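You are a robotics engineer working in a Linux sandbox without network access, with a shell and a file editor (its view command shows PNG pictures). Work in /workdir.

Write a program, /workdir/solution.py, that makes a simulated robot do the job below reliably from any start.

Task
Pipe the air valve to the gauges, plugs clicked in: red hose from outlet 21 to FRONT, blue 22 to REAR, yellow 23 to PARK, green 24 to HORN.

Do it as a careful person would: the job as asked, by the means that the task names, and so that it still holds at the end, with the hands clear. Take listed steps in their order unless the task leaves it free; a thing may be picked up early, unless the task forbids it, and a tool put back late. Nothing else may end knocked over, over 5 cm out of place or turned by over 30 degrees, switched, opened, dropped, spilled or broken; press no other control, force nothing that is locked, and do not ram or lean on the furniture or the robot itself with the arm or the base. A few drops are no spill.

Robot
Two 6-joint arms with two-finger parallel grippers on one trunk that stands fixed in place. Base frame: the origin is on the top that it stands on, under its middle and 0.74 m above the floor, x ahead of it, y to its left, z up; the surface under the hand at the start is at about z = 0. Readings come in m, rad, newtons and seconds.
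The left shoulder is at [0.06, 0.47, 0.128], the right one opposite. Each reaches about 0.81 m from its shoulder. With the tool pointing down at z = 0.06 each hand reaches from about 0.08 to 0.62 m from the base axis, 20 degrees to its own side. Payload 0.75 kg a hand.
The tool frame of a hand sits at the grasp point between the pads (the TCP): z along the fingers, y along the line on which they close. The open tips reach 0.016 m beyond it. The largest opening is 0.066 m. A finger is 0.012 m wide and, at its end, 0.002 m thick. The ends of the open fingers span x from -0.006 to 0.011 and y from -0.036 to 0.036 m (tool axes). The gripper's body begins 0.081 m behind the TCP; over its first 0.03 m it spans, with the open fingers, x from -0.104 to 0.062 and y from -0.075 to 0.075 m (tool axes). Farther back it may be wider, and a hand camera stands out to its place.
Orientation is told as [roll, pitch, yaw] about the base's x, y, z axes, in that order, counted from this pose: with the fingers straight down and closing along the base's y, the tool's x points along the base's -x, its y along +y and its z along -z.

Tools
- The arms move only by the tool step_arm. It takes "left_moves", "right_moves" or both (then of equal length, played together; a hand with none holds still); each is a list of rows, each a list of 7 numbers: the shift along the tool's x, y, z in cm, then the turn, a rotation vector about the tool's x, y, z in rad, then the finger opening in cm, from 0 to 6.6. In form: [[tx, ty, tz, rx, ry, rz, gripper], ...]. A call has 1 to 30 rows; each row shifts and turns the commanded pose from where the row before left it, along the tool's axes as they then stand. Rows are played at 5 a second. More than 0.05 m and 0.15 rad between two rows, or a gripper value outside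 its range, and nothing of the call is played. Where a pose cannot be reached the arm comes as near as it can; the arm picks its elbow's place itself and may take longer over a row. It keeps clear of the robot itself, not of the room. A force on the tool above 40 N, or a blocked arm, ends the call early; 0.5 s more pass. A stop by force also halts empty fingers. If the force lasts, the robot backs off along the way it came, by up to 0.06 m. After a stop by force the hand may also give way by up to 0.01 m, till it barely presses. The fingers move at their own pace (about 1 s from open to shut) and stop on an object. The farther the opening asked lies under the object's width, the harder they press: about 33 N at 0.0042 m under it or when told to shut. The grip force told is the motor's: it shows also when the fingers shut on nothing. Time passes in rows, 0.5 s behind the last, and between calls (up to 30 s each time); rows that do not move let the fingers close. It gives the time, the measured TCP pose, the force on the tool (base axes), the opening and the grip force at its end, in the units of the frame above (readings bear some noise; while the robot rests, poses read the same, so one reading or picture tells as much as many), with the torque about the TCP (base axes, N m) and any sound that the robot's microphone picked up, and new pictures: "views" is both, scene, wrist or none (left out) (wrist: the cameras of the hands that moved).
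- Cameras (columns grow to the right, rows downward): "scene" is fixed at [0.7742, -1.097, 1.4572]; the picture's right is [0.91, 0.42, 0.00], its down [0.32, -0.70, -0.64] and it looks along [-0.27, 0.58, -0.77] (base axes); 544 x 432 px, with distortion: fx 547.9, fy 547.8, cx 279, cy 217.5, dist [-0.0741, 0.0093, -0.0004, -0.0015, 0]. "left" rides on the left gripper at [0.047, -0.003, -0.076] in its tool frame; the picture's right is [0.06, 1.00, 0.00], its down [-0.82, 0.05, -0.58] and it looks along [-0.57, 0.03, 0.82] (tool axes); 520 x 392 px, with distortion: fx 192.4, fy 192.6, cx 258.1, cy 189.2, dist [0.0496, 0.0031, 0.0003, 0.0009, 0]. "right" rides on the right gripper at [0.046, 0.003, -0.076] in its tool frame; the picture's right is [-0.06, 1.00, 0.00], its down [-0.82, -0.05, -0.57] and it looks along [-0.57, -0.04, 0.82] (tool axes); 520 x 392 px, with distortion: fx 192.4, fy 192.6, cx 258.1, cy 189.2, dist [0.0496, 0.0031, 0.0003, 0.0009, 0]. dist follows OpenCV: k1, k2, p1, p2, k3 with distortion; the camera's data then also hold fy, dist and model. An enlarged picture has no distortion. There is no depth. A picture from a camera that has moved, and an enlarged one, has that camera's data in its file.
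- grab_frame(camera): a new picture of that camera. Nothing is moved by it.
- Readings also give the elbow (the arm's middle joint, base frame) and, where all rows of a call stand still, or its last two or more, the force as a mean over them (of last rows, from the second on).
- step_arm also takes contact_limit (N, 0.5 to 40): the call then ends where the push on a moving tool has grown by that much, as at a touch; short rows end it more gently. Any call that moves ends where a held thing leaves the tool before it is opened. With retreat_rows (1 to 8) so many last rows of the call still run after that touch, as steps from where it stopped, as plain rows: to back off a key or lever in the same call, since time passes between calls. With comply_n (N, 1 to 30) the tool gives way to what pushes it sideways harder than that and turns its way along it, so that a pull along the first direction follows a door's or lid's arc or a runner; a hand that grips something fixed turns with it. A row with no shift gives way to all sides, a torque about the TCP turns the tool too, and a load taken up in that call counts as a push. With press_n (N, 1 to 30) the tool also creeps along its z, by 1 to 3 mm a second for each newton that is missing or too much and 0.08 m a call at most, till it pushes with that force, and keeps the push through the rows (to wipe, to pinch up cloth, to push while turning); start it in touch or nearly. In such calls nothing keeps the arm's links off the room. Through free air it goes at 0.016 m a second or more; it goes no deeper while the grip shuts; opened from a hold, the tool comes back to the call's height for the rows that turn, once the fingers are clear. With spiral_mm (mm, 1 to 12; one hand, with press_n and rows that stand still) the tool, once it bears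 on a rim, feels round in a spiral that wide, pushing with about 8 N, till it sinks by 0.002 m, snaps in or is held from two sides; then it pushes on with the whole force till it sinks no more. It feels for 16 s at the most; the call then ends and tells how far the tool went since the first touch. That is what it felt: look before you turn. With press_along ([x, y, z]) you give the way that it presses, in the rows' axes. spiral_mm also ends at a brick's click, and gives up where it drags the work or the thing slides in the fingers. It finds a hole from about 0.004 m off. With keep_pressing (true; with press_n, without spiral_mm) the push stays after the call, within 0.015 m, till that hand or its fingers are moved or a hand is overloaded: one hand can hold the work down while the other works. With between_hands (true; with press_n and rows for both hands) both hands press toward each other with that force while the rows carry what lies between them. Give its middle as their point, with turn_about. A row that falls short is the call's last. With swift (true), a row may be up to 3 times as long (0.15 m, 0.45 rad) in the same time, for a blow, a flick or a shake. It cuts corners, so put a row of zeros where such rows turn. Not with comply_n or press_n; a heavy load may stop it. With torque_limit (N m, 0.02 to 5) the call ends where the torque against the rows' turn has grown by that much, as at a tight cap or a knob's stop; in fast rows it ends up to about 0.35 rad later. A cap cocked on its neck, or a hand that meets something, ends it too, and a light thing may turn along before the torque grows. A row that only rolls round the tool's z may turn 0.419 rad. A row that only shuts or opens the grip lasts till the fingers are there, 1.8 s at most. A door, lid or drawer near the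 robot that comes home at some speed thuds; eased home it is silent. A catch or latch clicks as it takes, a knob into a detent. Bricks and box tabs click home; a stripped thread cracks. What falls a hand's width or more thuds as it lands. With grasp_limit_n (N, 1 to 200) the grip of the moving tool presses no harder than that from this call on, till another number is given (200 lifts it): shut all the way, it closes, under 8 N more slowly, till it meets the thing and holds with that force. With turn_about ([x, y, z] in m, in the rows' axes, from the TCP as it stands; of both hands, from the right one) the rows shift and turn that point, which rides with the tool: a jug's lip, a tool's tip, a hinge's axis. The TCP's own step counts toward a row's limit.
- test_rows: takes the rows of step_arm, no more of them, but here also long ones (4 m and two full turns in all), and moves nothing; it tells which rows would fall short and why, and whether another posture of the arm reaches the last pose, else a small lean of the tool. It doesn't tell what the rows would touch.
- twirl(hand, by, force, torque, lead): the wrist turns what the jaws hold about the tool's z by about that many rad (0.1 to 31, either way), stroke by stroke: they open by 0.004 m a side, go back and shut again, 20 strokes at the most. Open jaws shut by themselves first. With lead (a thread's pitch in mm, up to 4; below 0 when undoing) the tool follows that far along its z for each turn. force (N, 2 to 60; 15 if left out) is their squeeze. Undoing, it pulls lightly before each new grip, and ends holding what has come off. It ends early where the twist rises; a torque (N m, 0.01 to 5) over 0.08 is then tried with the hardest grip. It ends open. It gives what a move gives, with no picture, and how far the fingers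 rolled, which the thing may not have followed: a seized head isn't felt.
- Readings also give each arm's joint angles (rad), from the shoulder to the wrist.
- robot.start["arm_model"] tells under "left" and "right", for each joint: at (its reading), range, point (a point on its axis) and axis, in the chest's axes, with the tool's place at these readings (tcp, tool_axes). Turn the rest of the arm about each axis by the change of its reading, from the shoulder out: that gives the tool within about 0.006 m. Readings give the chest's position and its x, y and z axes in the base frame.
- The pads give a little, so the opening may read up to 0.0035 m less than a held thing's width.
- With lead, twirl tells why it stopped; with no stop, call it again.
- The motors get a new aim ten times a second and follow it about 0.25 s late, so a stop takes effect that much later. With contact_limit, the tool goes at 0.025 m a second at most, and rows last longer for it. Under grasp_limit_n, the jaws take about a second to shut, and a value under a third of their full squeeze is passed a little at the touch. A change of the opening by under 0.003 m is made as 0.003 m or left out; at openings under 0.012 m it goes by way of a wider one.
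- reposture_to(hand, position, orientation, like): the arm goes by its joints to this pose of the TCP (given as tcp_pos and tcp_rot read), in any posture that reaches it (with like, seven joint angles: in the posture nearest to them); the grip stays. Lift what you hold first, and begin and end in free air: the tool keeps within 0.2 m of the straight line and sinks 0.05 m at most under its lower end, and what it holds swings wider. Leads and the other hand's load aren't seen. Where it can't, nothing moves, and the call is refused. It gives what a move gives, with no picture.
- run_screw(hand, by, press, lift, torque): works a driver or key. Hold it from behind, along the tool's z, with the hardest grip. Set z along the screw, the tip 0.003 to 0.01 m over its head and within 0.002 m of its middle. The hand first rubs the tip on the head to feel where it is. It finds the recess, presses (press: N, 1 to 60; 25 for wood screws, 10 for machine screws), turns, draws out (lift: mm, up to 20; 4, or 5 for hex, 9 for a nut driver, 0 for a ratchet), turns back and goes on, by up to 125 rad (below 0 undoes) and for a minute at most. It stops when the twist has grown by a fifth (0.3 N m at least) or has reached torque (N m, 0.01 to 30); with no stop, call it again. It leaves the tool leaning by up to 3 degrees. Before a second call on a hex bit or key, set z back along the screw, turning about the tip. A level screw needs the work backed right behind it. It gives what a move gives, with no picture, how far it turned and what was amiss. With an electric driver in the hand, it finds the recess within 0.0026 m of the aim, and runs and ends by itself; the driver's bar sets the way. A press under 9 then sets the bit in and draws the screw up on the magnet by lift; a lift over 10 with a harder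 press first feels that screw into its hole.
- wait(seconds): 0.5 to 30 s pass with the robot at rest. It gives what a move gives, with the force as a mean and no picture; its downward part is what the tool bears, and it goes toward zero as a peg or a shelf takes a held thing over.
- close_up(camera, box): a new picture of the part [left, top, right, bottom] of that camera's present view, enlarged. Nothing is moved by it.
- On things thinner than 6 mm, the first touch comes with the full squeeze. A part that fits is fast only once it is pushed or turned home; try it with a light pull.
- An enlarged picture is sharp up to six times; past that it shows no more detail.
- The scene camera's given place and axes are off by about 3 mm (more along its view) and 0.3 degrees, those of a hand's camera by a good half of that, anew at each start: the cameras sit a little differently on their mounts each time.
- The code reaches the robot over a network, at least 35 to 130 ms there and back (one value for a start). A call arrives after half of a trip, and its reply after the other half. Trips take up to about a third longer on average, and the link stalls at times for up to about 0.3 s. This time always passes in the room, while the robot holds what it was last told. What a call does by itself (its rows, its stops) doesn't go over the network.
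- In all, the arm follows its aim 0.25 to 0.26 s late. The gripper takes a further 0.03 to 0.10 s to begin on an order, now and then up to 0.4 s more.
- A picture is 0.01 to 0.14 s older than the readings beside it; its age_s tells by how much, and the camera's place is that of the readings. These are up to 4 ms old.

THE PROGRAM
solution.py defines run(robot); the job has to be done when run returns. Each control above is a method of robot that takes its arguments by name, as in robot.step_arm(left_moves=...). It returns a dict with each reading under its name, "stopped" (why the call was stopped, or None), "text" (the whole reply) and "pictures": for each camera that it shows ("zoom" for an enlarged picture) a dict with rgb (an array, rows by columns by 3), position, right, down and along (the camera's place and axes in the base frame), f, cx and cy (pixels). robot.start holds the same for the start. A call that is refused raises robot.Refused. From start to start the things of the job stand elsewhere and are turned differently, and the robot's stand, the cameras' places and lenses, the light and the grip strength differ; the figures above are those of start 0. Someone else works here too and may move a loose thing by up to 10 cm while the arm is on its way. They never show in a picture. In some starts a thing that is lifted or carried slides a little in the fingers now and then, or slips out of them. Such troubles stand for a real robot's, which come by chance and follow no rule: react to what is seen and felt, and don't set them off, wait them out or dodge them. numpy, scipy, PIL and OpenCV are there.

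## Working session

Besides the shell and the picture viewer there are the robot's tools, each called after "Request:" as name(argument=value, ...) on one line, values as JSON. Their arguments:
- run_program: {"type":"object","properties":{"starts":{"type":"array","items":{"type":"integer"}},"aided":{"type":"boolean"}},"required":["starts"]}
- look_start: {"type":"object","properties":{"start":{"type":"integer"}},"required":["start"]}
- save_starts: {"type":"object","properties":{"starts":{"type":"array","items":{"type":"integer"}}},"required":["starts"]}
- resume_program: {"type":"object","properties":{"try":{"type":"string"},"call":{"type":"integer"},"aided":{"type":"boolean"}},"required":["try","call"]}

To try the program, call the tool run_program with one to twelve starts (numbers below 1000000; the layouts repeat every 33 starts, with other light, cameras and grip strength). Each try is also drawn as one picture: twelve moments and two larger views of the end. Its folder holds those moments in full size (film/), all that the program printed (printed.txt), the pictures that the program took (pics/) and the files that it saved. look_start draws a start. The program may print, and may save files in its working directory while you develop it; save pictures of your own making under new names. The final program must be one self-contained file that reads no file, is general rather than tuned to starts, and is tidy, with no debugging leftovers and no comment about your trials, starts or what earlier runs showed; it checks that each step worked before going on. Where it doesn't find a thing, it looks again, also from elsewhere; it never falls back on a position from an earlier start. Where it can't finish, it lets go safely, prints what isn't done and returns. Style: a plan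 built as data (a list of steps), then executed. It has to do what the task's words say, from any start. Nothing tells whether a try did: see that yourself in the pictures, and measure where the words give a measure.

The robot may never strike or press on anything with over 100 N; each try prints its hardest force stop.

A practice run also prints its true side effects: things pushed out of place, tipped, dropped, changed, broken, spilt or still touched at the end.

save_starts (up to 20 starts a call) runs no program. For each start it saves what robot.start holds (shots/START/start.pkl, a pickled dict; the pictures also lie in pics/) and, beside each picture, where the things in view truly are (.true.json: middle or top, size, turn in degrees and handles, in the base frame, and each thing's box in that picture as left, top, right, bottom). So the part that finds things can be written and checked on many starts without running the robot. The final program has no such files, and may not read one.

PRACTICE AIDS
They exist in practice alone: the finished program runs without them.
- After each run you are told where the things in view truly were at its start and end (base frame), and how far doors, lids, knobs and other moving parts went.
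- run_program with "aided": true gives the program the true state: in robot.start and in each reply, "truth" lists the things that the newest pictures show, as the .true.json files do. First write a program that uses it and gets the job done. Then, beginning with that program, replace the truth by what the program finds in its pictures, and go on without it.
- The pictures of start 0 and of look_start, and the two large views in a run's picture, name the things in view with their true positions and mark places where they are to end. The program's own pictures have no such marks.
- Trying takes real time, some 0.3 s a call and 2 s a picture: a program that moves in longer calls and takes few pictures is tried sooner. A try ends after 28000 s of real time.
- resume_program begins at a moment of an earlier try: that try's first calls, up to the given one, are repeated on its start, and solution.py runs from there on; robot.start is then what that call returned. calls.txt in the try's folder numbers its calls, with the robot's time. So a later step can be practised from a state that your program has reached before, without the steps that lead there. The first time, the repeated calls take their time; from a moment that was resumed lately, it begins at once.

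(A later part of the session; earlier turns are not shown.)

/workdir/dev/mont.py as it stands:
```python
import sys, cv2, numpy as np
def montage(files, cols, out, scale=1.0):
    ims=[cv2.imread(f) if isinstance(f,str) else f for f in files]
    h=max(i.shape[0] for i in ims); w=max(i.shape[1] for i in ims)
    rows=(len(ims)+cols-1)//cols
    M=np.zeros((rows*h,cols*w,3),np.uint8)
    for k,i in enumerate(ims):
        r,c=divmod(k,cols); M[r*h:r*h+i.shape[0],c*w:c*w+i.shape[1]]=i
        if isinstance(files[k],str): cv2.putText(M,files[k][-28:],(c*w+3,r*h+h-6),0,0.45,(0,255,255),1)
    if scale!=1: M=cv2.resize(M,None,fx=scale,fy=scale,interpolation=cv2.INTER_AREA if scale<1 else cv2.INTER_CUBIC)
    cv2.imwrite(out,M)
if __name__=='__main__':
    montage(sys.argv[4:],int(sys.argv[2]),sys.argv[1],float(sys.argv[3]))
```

View /workdir/view/a.png

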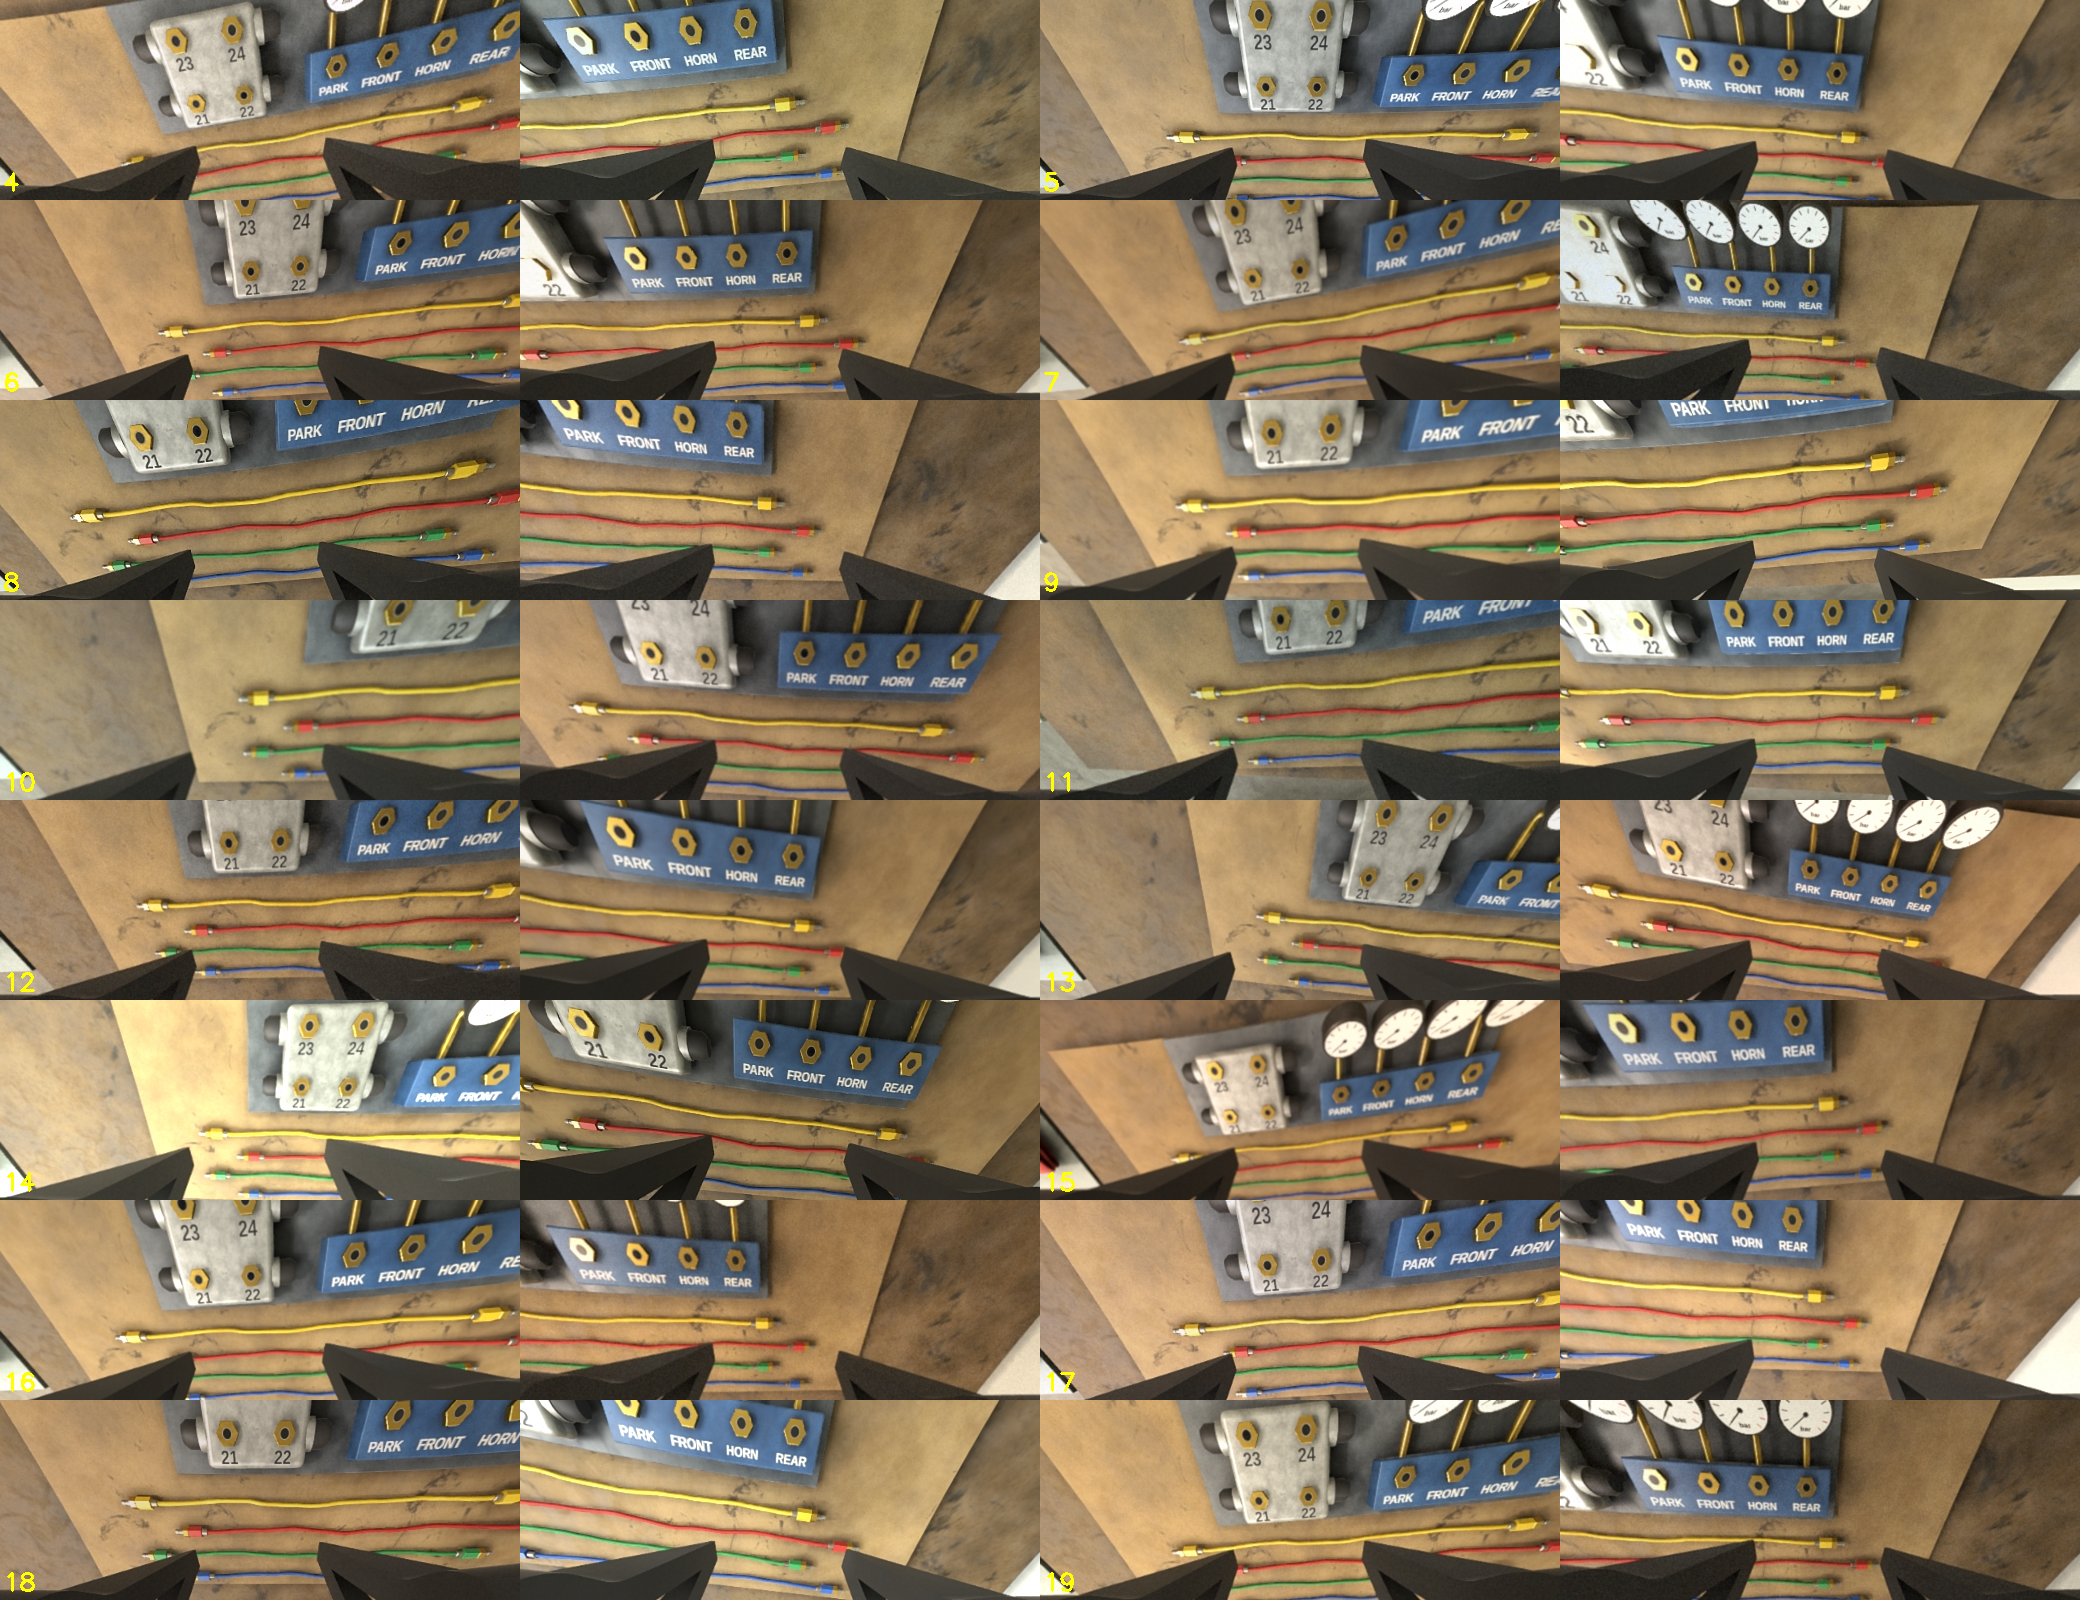

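View /workdir/view/b.png

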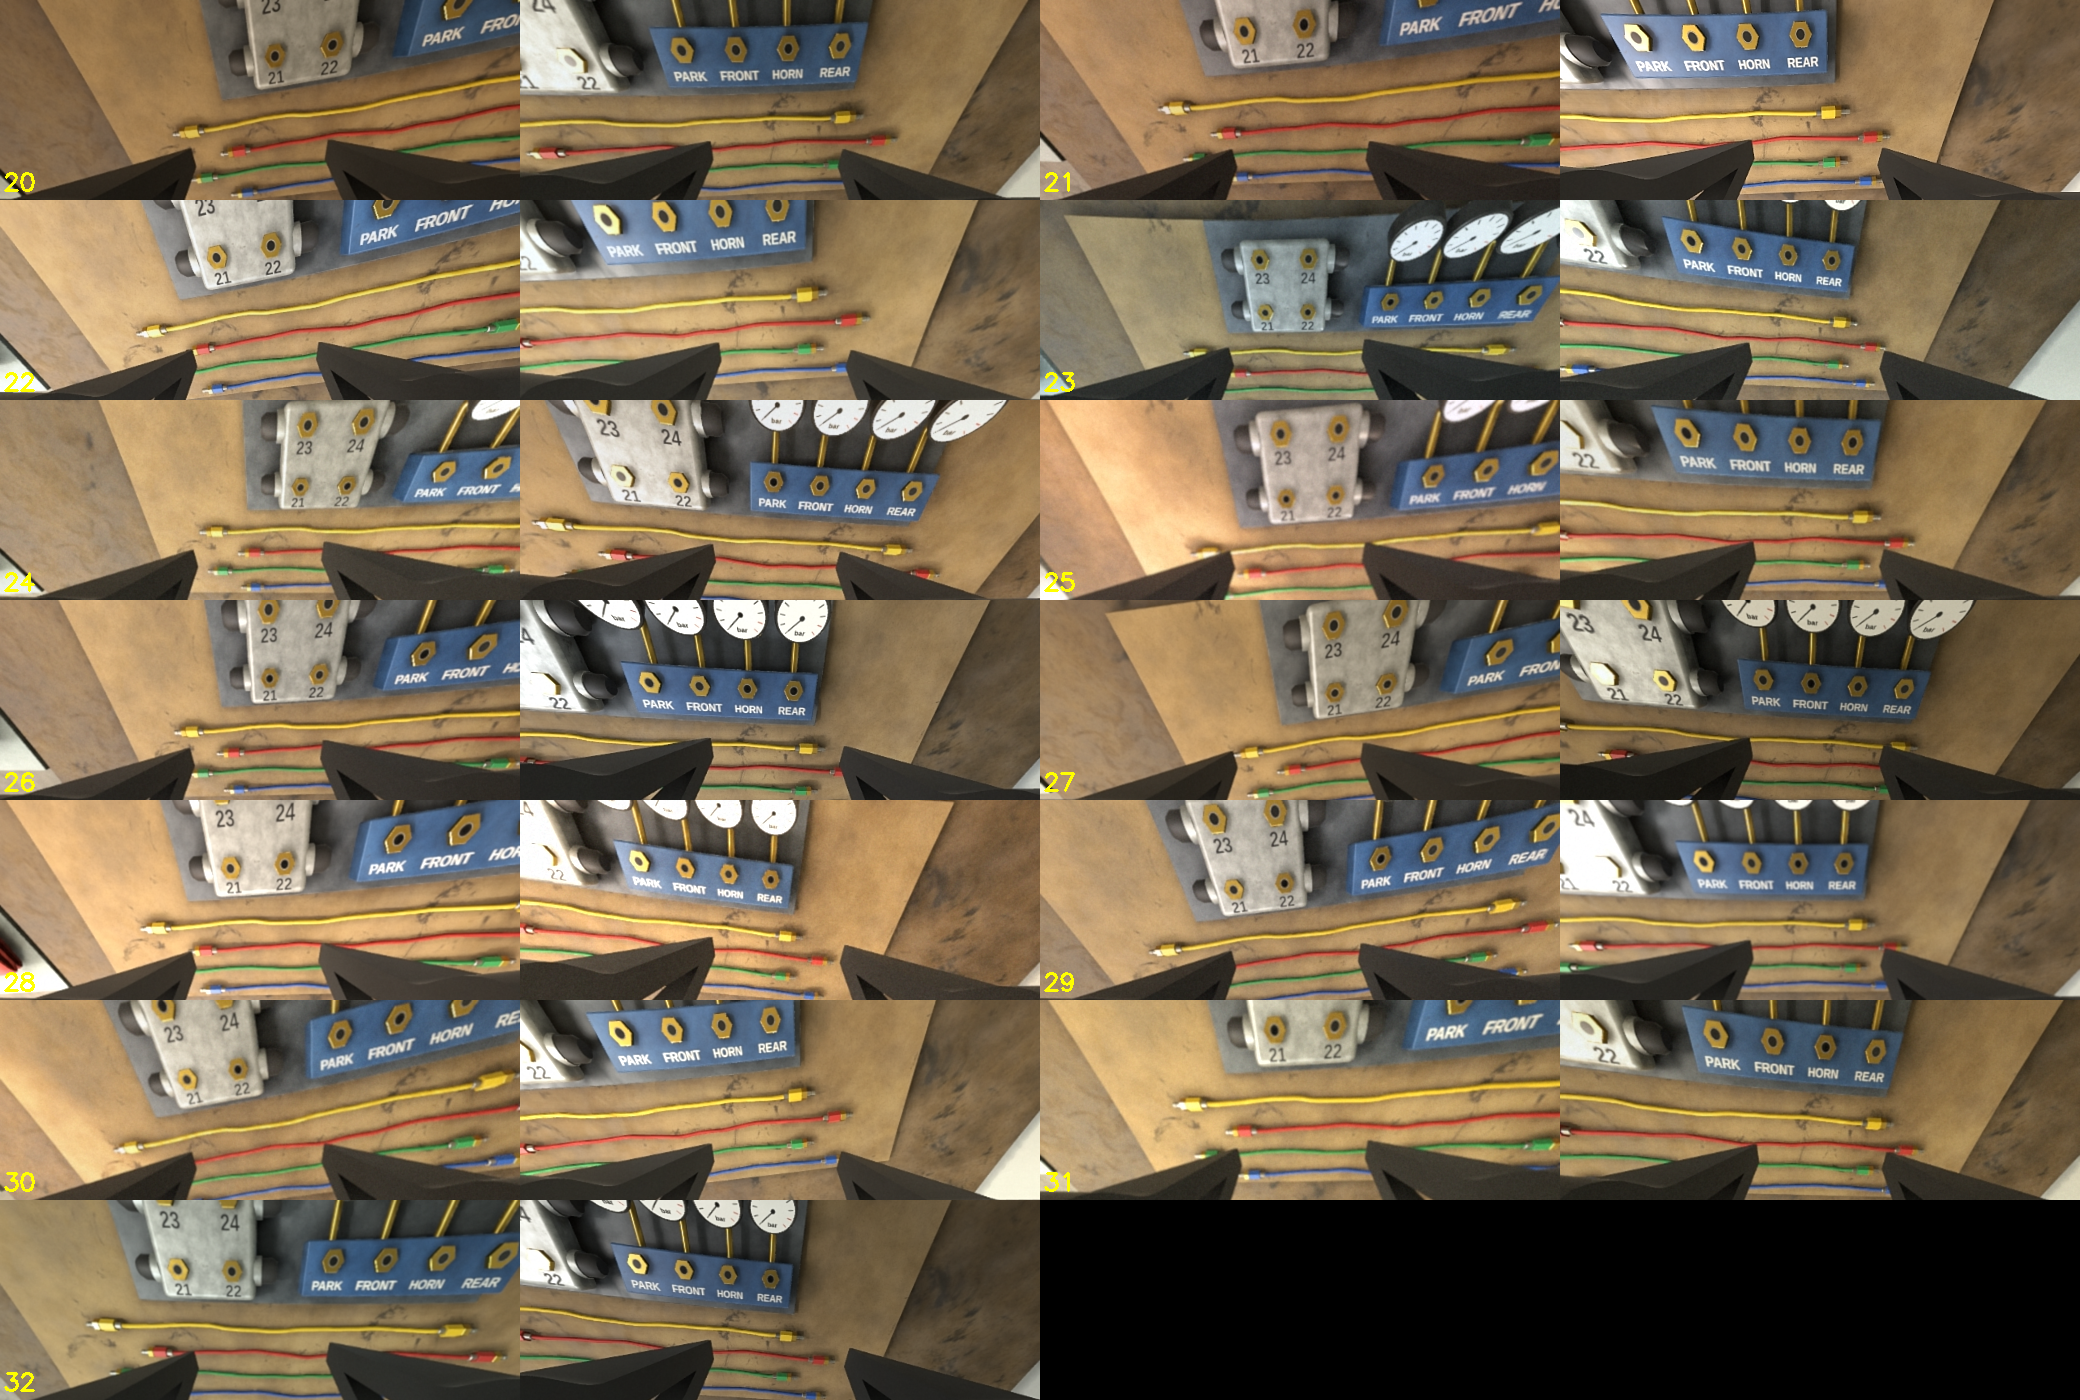

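```bash
cd /workdir; cat > solution.py <<'EOF'
import numpy as np, pickle
from scipy.spatial.transform import Rotation as Rot
R0=np.diag([-1.,1.,-1.])
def rotm(rpy): return Rot.from_euler('xyz',rpy).as_matrix()@R0
def rows_to(p0,Ra,p1,Rb,g,step=0.03,rstep=0.12):
    rv=Rot.from_matrix(Ra.T@Rb).as_rotvec()
    n=int(max(1,np.ceil(np.linalg.norm(p1-p0)/step),np.ceil(np.linalg.norm(rv)/rstep)))
    rows=[];R=Ra
    for i in range(n):
        rows.append([*(R.T@(p1-p0)/n*100),*(rv/n),g]); R=R@Rot.from_rotvec(rv/n).as_matrix()
    return [[float(x) for x in r] for r in rows]
def run(robot):
    s=robot.start
    print(s.get('truth'))
    log=[]
    r=robot.close_up(camera='scene',box=[230,110,380,230]); print(r['text']); print({k:v for k,v in r['pictures']['zoom'].items() if k!='rgb'})
    r=robot.close_up(camera='scene',box=[220,160,340,280])
    p=np.array(s['right_tcp_pos']);R=rotm(s['right_tcp_rot'])
    def go(p1,R1,g=6.6,views='wrist'):
        nonlocal p,R
        r=robot.step_arm(right_moves=rows_to(p,R,np.array(p1),R1,g),views=views); p=np.array(p1);R=R1
        print('goal',p1,'\n',r['text']); log.append(r)
        return r
    r=go([0.30,-0.14,0.13],rotm([0,0,0]))
    print(r.keys())
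    r=robot.close_up(camera='right',box=[130,0,390,196]); print({k:v for k,v in r['pictures']['zoom'].items() if k!='rgb'})
    r=go([0.30,-0.14,0.13],rotm([0,0,0]),views='none')
    r=go([0.30,-0.14,0.13],rotm([0,0,0]),views='none')
    r=go([0.40,-0.28,0.13],rotm([0,0,0]))
    r=go([0.38,-0.29,0.06],rotm([0,0,0]))
    r=robot.close_up(camera='right',box=[190,60,330,166])
    r=robot.close_up(camera='scene',box=[220,200,340,320])
    r=go([0.38,-0.29,0.15],rotm([0,0,0]),g=1.5)
    r=go([0.38,-0.29,0.15],rotm([0,0,np.pi/2]),g=0,views='both')
    r=robot.close_up(camera='scene',box=[200,160,340,300])
    pickle.dump(log,open('log.pkl','wb'))
EOF
```

```text
(no output)
```

Request:
run_program(starts=[0], aided=true)

```text
start 0: the program ran to its end; ended at 11 s after 13 calls; force stops 0; side effects: none; picture: runs/003_start0/film.png
truly, at the start (base frame, m): red air hose middle [0.403, 0.028, 0.016]; red hose plug middle [0.418, -0.225, 0.019], turned -86.0 degrees; red hose plug middle [0.39, 0.281, 0.019], turned -85.0 degrees; blue air hose middle [0.483, 0.033, 0.016]; blue hose plug middle [0.498, -0.22, 0.019], turned -86.0 degrees; blue hose plug middle [0.47, 0.286, 0.019], turned -85.0 degrees; yellow air hose middle [0.367, -0.038, 0.016]; yellow hose plug middle [0.381, -0.291, 0.019], turned -86.0 degrees; yellow hose plug middle [0.353, 0.215, 0.019], turned -85.0 degrees; green air hose middle [0.446, -0.033, 0.016]; green hose plug middle [0.461, -0.286, 0.019], turned -86.0 degrees; green hose plug middle [0.433, 0.22, 0.019], turned -85.0 degrees; air valve test rig middle [0.26, -0.012, 0.058], turned 93.0 degrees; air valve job board middle [0.347, -0.007, 0.006], turned 93.0 degrees
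truly, at the end (base frame, m): red air hose middle [0.403, 0.028, 0.016]; red hose plug middle [0.418, -0.225, 0.019], turned -86.0 degrees; red hose plug middle [0.39, 0.281, 0.019], turned -85.0 degrees; blue air hose middle [0.483, 0.033, 0.016]; blue hose plug middle [0.498, -0.22, 0.019], turned -86.0 degrees; blue hose plug middle [0.47, 0.286, 0.019], turned -85.0 degrees; yellow air hose middle [0.367, -0.038, 0.016]; yellow hose plug middle [0.381, -0.291, 0.019], turned -86.0 degrees; yellow hose plug middle [0.353, 0.215, 0.019], turned -85.0 degrees; green air hose middle [0.446, -0.033, 0.016]; green hose plug middle [0.461, -0.286, 0.019], turned -86.0 degrees; green hose plug middle [0.433, 0.22, 0.019], turned -85.0 degrees; air valve test rig middle [0.26, -0.012, 0.058], turned 93.0 degrees; air valve job board middle [0.347, -0.007, 0.006], turned 93.0 degrees
out the tool's z of: [2.443, -3.491]
chest position: [0.0, 0.0, 0.128]
chest axes: [[1.0, 0.0, 0.0], [0.0, 1.0, 0.0], [0.0, 0.0, 1.0]]
goal [0.38, -0.29, 0.06] 
 time_s: 5.9
left_tcp_pos: [0.3158, 0.1604, 0.2643]
left_tcp_rot: [0.019, 0.012, -0.003]
left_wrist_force: [-0.8, 0.4, -1.5]
left_torque: [-0.05, -0.02, 0.02]
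left_width: 0.0659
left_grasp_force: 0.1
left_joint angles: [0.881, 0.173, 0.0, 1.229, -0.002, 1.763, 0.878]
left_elbow: [0.1299, 0.385, 0.413]
right_tcp_pos: [0.3816, -0.2875, 0.0667]
right_tcp_rot: [0.01, -0.005, -0.004]
right_wrist_force: [0.8, 0.5, 0.7]
right_torque: [-0.04, 0.01, -0.06]
right_width: 0.0659
right_grasp_force: 0.1
right_joint angles: [0.513, 0.162, 0.0, 1.925, 0.009, 1.045, 0.511]
right_elbow: [0.1532, -0.4169, 0.4149]
right joints allow a turn about the tool's z of: [2.443, -3.491]
chest position: [0.0, 0.0, 0.128]
chest axes: [[1.0, 0.0, 0.0], [0.0, 1.0, 0.0], [0.0, 0.0, 1.0]]
goal [0.38, -0.29, 0.15] 
 time_s: 7.2
left_tcp_pos: [0.3158, 0.1604, 0.2643]
left_tcp_rot: [0.019, 0.012, -0.003]
left_wrist_force: [-0.4, 0.7, -0.6]
left_torque: [0.0, 0.02, 0.01]
left_width: 0.0659
left_grasp_force: 0.1
left_joint angles: [0.881, 0.173, 0.0, 1.229, -0.002, 1.763, 0.878]
left_elbow: [0.1299, 0.385, 0.413]
right_tcp_pos: [0.3763, -0.2898, 0.1424]
right_tcp_rot: [-0.004, 0.023, 0.0]
right_wrist_force: [0.3, -0.9, -1.0]
right_torque: [0.03, 0.03, 0.04]
right_width: 0.0154
right_grasp_force: 0.0
right_joint angles: [0.513, 0.068, 0.0, 1.778, 0.009, 1.318, 0.51]
right_elbow: [0.1288, -0.4311, 0.4231]
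right joints allow a turn about the tool's z of: [2.443, -3.491]
chest position: [0.0, 0.0, 0.128]
chest axes: [[1.0, 0.0, 0.0], [0.0, 1.0, 0.0], [0.0, 0.0, 1.0]]
goal [0.38, -0.29, 0.15] 
 time_s: 10.5
left_tcp_pos: [0.3158, 0.1602, 0.2644]
left_tcp_rot: [0.017, 0.012, -0.003]
left_wrist_force: [-0.1, 1.0, -0.2]
left_torque: [-0.02, -0.04, 0.01]
left_width: 0.0659
left_grasp_force: 0.0
left_joint angles: [0.881, 0.173, 0.0, 1.227, -0.002, 1.763, 0.878]
left_elbow: [0.1299, 0.385, 0.413]
right_tcp_pos: [0.3778, -0.2885, 0.1452]
right_tcp_rot: [0.016, -0.003, 1.567]
right_wrist_force: [-0.4, 0.8, -0.8]
right_torque: [-0.04, 0.01, -0.06]
right_width: 0.0
right_grasp_force: 22.9
right_joint angles: [0.513, 0.065, 0.0, 1.772, 0.01, 1.318, -1.058]
right_elbow: [0.129, -0.431, 0.4239]
right joints allow a turn about the tool's z of: [4.014, -1.92]
chest position: [0.0, 0.0, 0.128]
chest axes: [[1.0, 0.0, 0.0], [0.0, 1.0, 0.0], [0.0, 0.0, 1.0]]
```

```bash
cd /workdir/runs/003_start0; ls . pics film; cat calls.txt | cut -c1-200; grep -v '^left\|^chest' printed.txt | cut -c1-400 | head -80; cd /workdir; python3 dev/mont.py view/a.png 3 1 runs/003_start0/pics/*zoom*.png
```

```text
.:
calls.txt
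film
film.png
log.pkl
pics
printed.txt
solution.py

film:
00_0s.png
01_0s.png
02_6s.png
03_6s.png
04_6s.png
05_6s.png
06_11s.png
07_11s.png
08_11s.png
09_11s.png
10_11s.png
11_11s.png

pics:
000_left.json
000_left.png
000_right.json
000_right.png
000_scene.json
000_scene.png
001_zoom.json
001_zoom.png
002_zoom.json
002_zoom.png
003_right.json
003_right.png
004_zoom.json
004_zoom.png
007_right.json
007_right.png
008_right.json
008_right.png
010_zoom.json
010_zoom.png
011_zoom.json
011_zoom.png
012_right.json
012_right.png
013_right.json
013_right.png
013_scene.json
013_scene.png
014_zoom.json
014_zoom.png
1 0.1 s close_up
2 0.1 s close_up
3 1.5 s step_arm
4 1.5 s close_up
5 2.3 s step_arm
6 3.0 s step_arm
7 4.8 s step_arm
8 5.9 s step_arm
9 6.0 s close_up
10 6.0 s close_up
11 7.2 s step_arm
12 10.5 s step_arm
13 10.6 s close_up
[{'name': 'red air hose', 'centre': [0.403, 0.028, 0.016], 'corners': [[0.416, -0.202, 0.019], [0.391, 0.259, 0.019], [0.391, 0.259, 0.019], [0.416, -0.202, 0.019]], 'top_z': 0.019}, {'name': 'red hose plug', 'centre': [0.418, -0.225, 0.019], 'size': [0.015, 0.017, 0.049], 'yaw': -86.0, 'tilt': 91, 'foot_top_z': [0.012, 0.027]}, {'name': 'red hose plug', 'centre': [0.39, 0.281, 0.019], 'size': [0.
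3.61 times; it has an f, cx and cy of its own
{'position': array([ 0.7742, -1.097 ,  1.4572]), 'right': array([0.9074, 0.4203, 0.    ]), 'down': array([ 0.3241, -0.6996, -0.6368]), 'along': array([-0.2676,  0.5778, -0.771 ]), 'f': 1975.8, 'cx': 177.1, 'cy': 389.7, 'age_s': 0.051}
goal [0.3, -0.14, 0.13] 
 time_s: 1.5
right_tcp_pos: [0.3026, -0.1384, 0.128]
right_tcp_rot: [-0.009, 0.009, -0.001]
right_wrist_force: [2.8, 2.1, 0.4]
right_torque: [-0.01, 0.0, 0.08]
right_width: 0.0659
right_grasp_force: 0.1
right_joint angles: [0.937, 0.222, 0.0, 1.618, 0.002, 1.314, 0.939]
right_elbow: [0.133, -0.37, 0.4079]
right joints allow a turn about the tool's z of: [2.094, -4.014]
dict_keys(['stopped', 'text', 'time_s', 'left_tcp_pos', 'left_tcp_rot', 'left_wrist_force', 'left_torque', 'left_width', 'left_grasp_force', 'left_joint angles', 'left_elbow', 'right_tcp_pos', 'right_tcp_rot', 'right_wrist_force', 'right_torque', 'right_width', 'right_grasp_force', 'right_joint angles', 'right_elbow', "right joints allow a turn about the tool's z of", 'chest position', 'chest axes
{'position': array([ 0.2567, -0.135 ,  0.2044]), 'right': array([ 0.063 ,  0.998 , -0.0086]), 'down': array([ 0.8212, -0.047 ,  0.5687]), 'along': array([ 0.5671, -0.0429, -0.8226]), 'f': 393.5, 'cx': 256.6, 'cy': 373.6, 'age_s': 0.048}
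goal [0.3, -0.14, 0.13] 
 time_s: 2.3
right_tcp_pos: [0.3021, -0.1385, 0.1279]
right_tcp_rot: [-0.007, 0.007, -0.001]
right_wrist_force: [1.5, 0.7, 0.3]
right_mean force: [2.09, 2.34, 0.08]
right_torque: [0.02, 0.01, 0.05]
right_width: 0.0659
right_grasp_force: 0.0
right_joint angles: [0.939, 0.22, 0.0, 1.621, 0.002, 1.311, 0.939]
right_elbow: [0.133, -0.37, 0.4079]
right joints allow a turn about the tool's z of: [2.094, -4.014]
goal [0.3, -0.14, 0.13] 
 time_s: 3.0
right_tcp_pos: [0.3022, -0.1384, 0.1281]
right_tcp_rot: [-0.007, 0.007, -0.001]
right_wrist_force: [2.5, 1.9, -0.1]
right_mean force: [2.3, 2.21, 0.12]
right_torque: [-0.03, 0.04, 0.03]
right_width: 0.0659
right_grasp_force: 0.1
right_joint angles: [0.939, 0.22, 0.0, 1.621, 0.002, 1.311, 0.939]
right_elbow: [0.133, -0.37, 0.4079]
right joints allow a turn about the tool's z of: [2.094, -4.014]
goal [0.4, -0.28, 0.13] 
 time_s: 4.8
right_tcp_pos: [0.3979, -0.2784, 0.1277]
right_tcp_rot: [0.002, 0.008, -0.004]
right_wrist_force: [-0.5, -0.8, 0.6]
right_torque: [0.02, -0.01, -0.01]
right_width: 0.0659
right_grasp_force: 0.1
right_joint angles: [0.513, 0.148, 0.0, 1.721, 0.007, 1.279, 0.515]
right_elbow: [0.1499, -0.4189, 0.4159]
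right joints allow a turn about the tool's z of: [2.443, -3.491]
goal [0.38, -0.29, 0.06] 
 time_s: 5.9
right_tcp_pos: [0.3816, -0.2875, 0.0667]
right_tcp_rot: [0.01, -0.005, -0.004]
right_wrist_force: [0.8, 0.5, 0.7]
right_torque: [-0.04, 0.01, -0.06]
right_width: 0.0659
right_grasp_force: 0.1
right_joint angles: [0.513, 0.162, 0.0, 1.925, 0.009, 1.045, 0.511]
right_elbow: [0.1532, -0.4169, 0.4149]
right joints allow a turn about the tool's z of: [2.443, -3.491]
goal [0.38, -0.29, 0.15] 
 time_s: 7.2
right_tcp_pos: [0.3763, -0.2898, 0.1424]
right_tcp_rot: [-0.004, 0.023, 0.0]
right_wrist_force: [0.3, -0.9, -1.0]
right_torque: [0.03, 0.03, 0.04]
right_width: 0.0154
right_grasp_force: 0.0
right_joint angles: [0.513, 0.068, 0.0, 1.778, 0.009, 1.318, 0.51]
right_elbow: [0.1288, -0.4311, 0.4231]
right joints allow a turn about the tool's z of: [2.443, -3.491]
goal [0.38, -0.29, 0.15] 
 time_s: 10.5
right_tcp_pos: [0.3778, -0.2885, 0.1452]
right_tcp_rot: [0.016, -0.003, 1.567]
right_wrist_force: [-0.4, 0.8, -0.8]
right_torque: [-0.04, 0.01, -0.06]
right_width: 0.0
```

View /workdir/view/a.png

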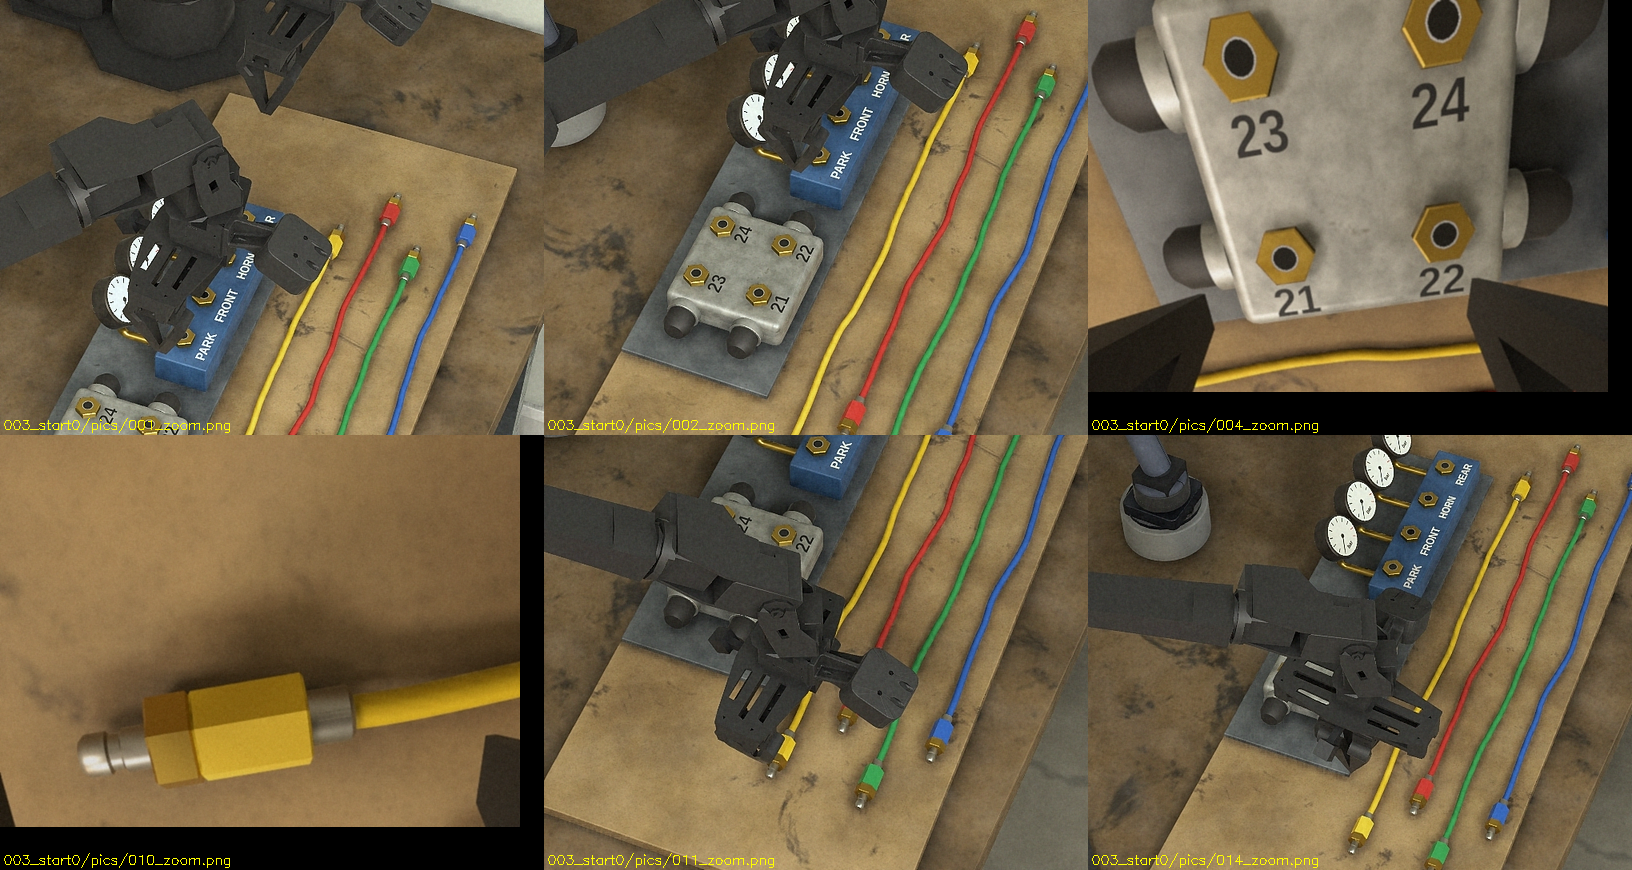

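```bash
cd /workdir; cat > dev/kin.py <<'EOF'
import numpy as np, pickle
from scipy.spatial.transform import Rotation as Rot
s=pickle.load(open('/workdir/shots/0/start.pkl','rb'))
for h in ('left','right'):
    m=s['arm_model'][h]
    P=np.array(m['point']);A=np.array(m['axis']);q=np.array(m['at']);t=np.array(m['tcp']);T=np.array(m['tool_axes'])
    # bring to zero config
    for j in range(6,-1,-1):
        if not np.any(A[j]): continue
        R=Rot.from_rotvec(-q[j]*A[j]/np.linalg.norm(A[j])).as_matrix()
        for k in range(j+1,7):
            P[k]=P[j]+R@(P[k]-P[j]);A[k]=R@A[k]
        t=P[j]+R@(t-P[j]);T=(R@T.T).T
    np.set_printoptions(precision=4,suppress=True)
    print(h);print(P);print(A);print(t);print(T)
EOF
python3 dev/kin.py; python3 dev/mont.py view/a.png 2 1.6 runs/003_start0/pics/010_zoom.png runs/003_start0/pics/013_right.png runs/003_start0/pics/012_right.png runs/003_start0/pics/008_right.png
```

```text
left
[[ 0.06    0.47   -0.048 ]
 [ 0.06    0.47    0.    ]
 [ 0.06    0.47    0.    ]
 [ 0.1196  0.47    0.3   ]
 [ 0.1196  0.47    0.5   ]
 [ 0.1195  0.47    0.6   ]
 [ 0.1195  0.47    0.7048]]
[[ 0.      0.     -1.    ]
 [ 0.      1.      0.    ]
 [ 0.      0.      0.    ]
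 [ 0.      1.     -0.    ]
 [ 0.      0.     -1.    ]
 [-0.      1.     -0.    ]
 [-0.0001 -0.0001 -1.    ]]
[0.1195 0.47   0.7997]
[[ 1.     -0.0007  0.0007]
 [ 0.0008  1.     -0.    ]
 [-0.0007  0.0001  1.    ]]
right
[[ 0.06   -0.47   -0.048 ]
 [ 0.06   -0.47    0.    ]
 [ 0.06   -0.47    0.    ]
 [ 0.1196 -0.47    0.3   ]
 [ 0.1195 -0.4699  0.5   ]
 [ 0.1195 -0.47    0.6   ]
 [ 0.1195 -0.4699  0.7049]]
[[ 0.      0.      1.    ]
 [ 0.0001  1.      0.    ]
 [ 0.      0.      0.    ]
 [ 0.0001  1.     -0.    ]
 [-0.      0.      1.    ]
 [-0.      1.     -0.0001]
 [-0.     -0.      1.    ]]
[ 0.1194 -0.47    0.7998]
[[ 1.      0.0008  0.0008]
 [-0.0007  1.      0.0001]
 [-0.0008 -0.      1.    ]]
```

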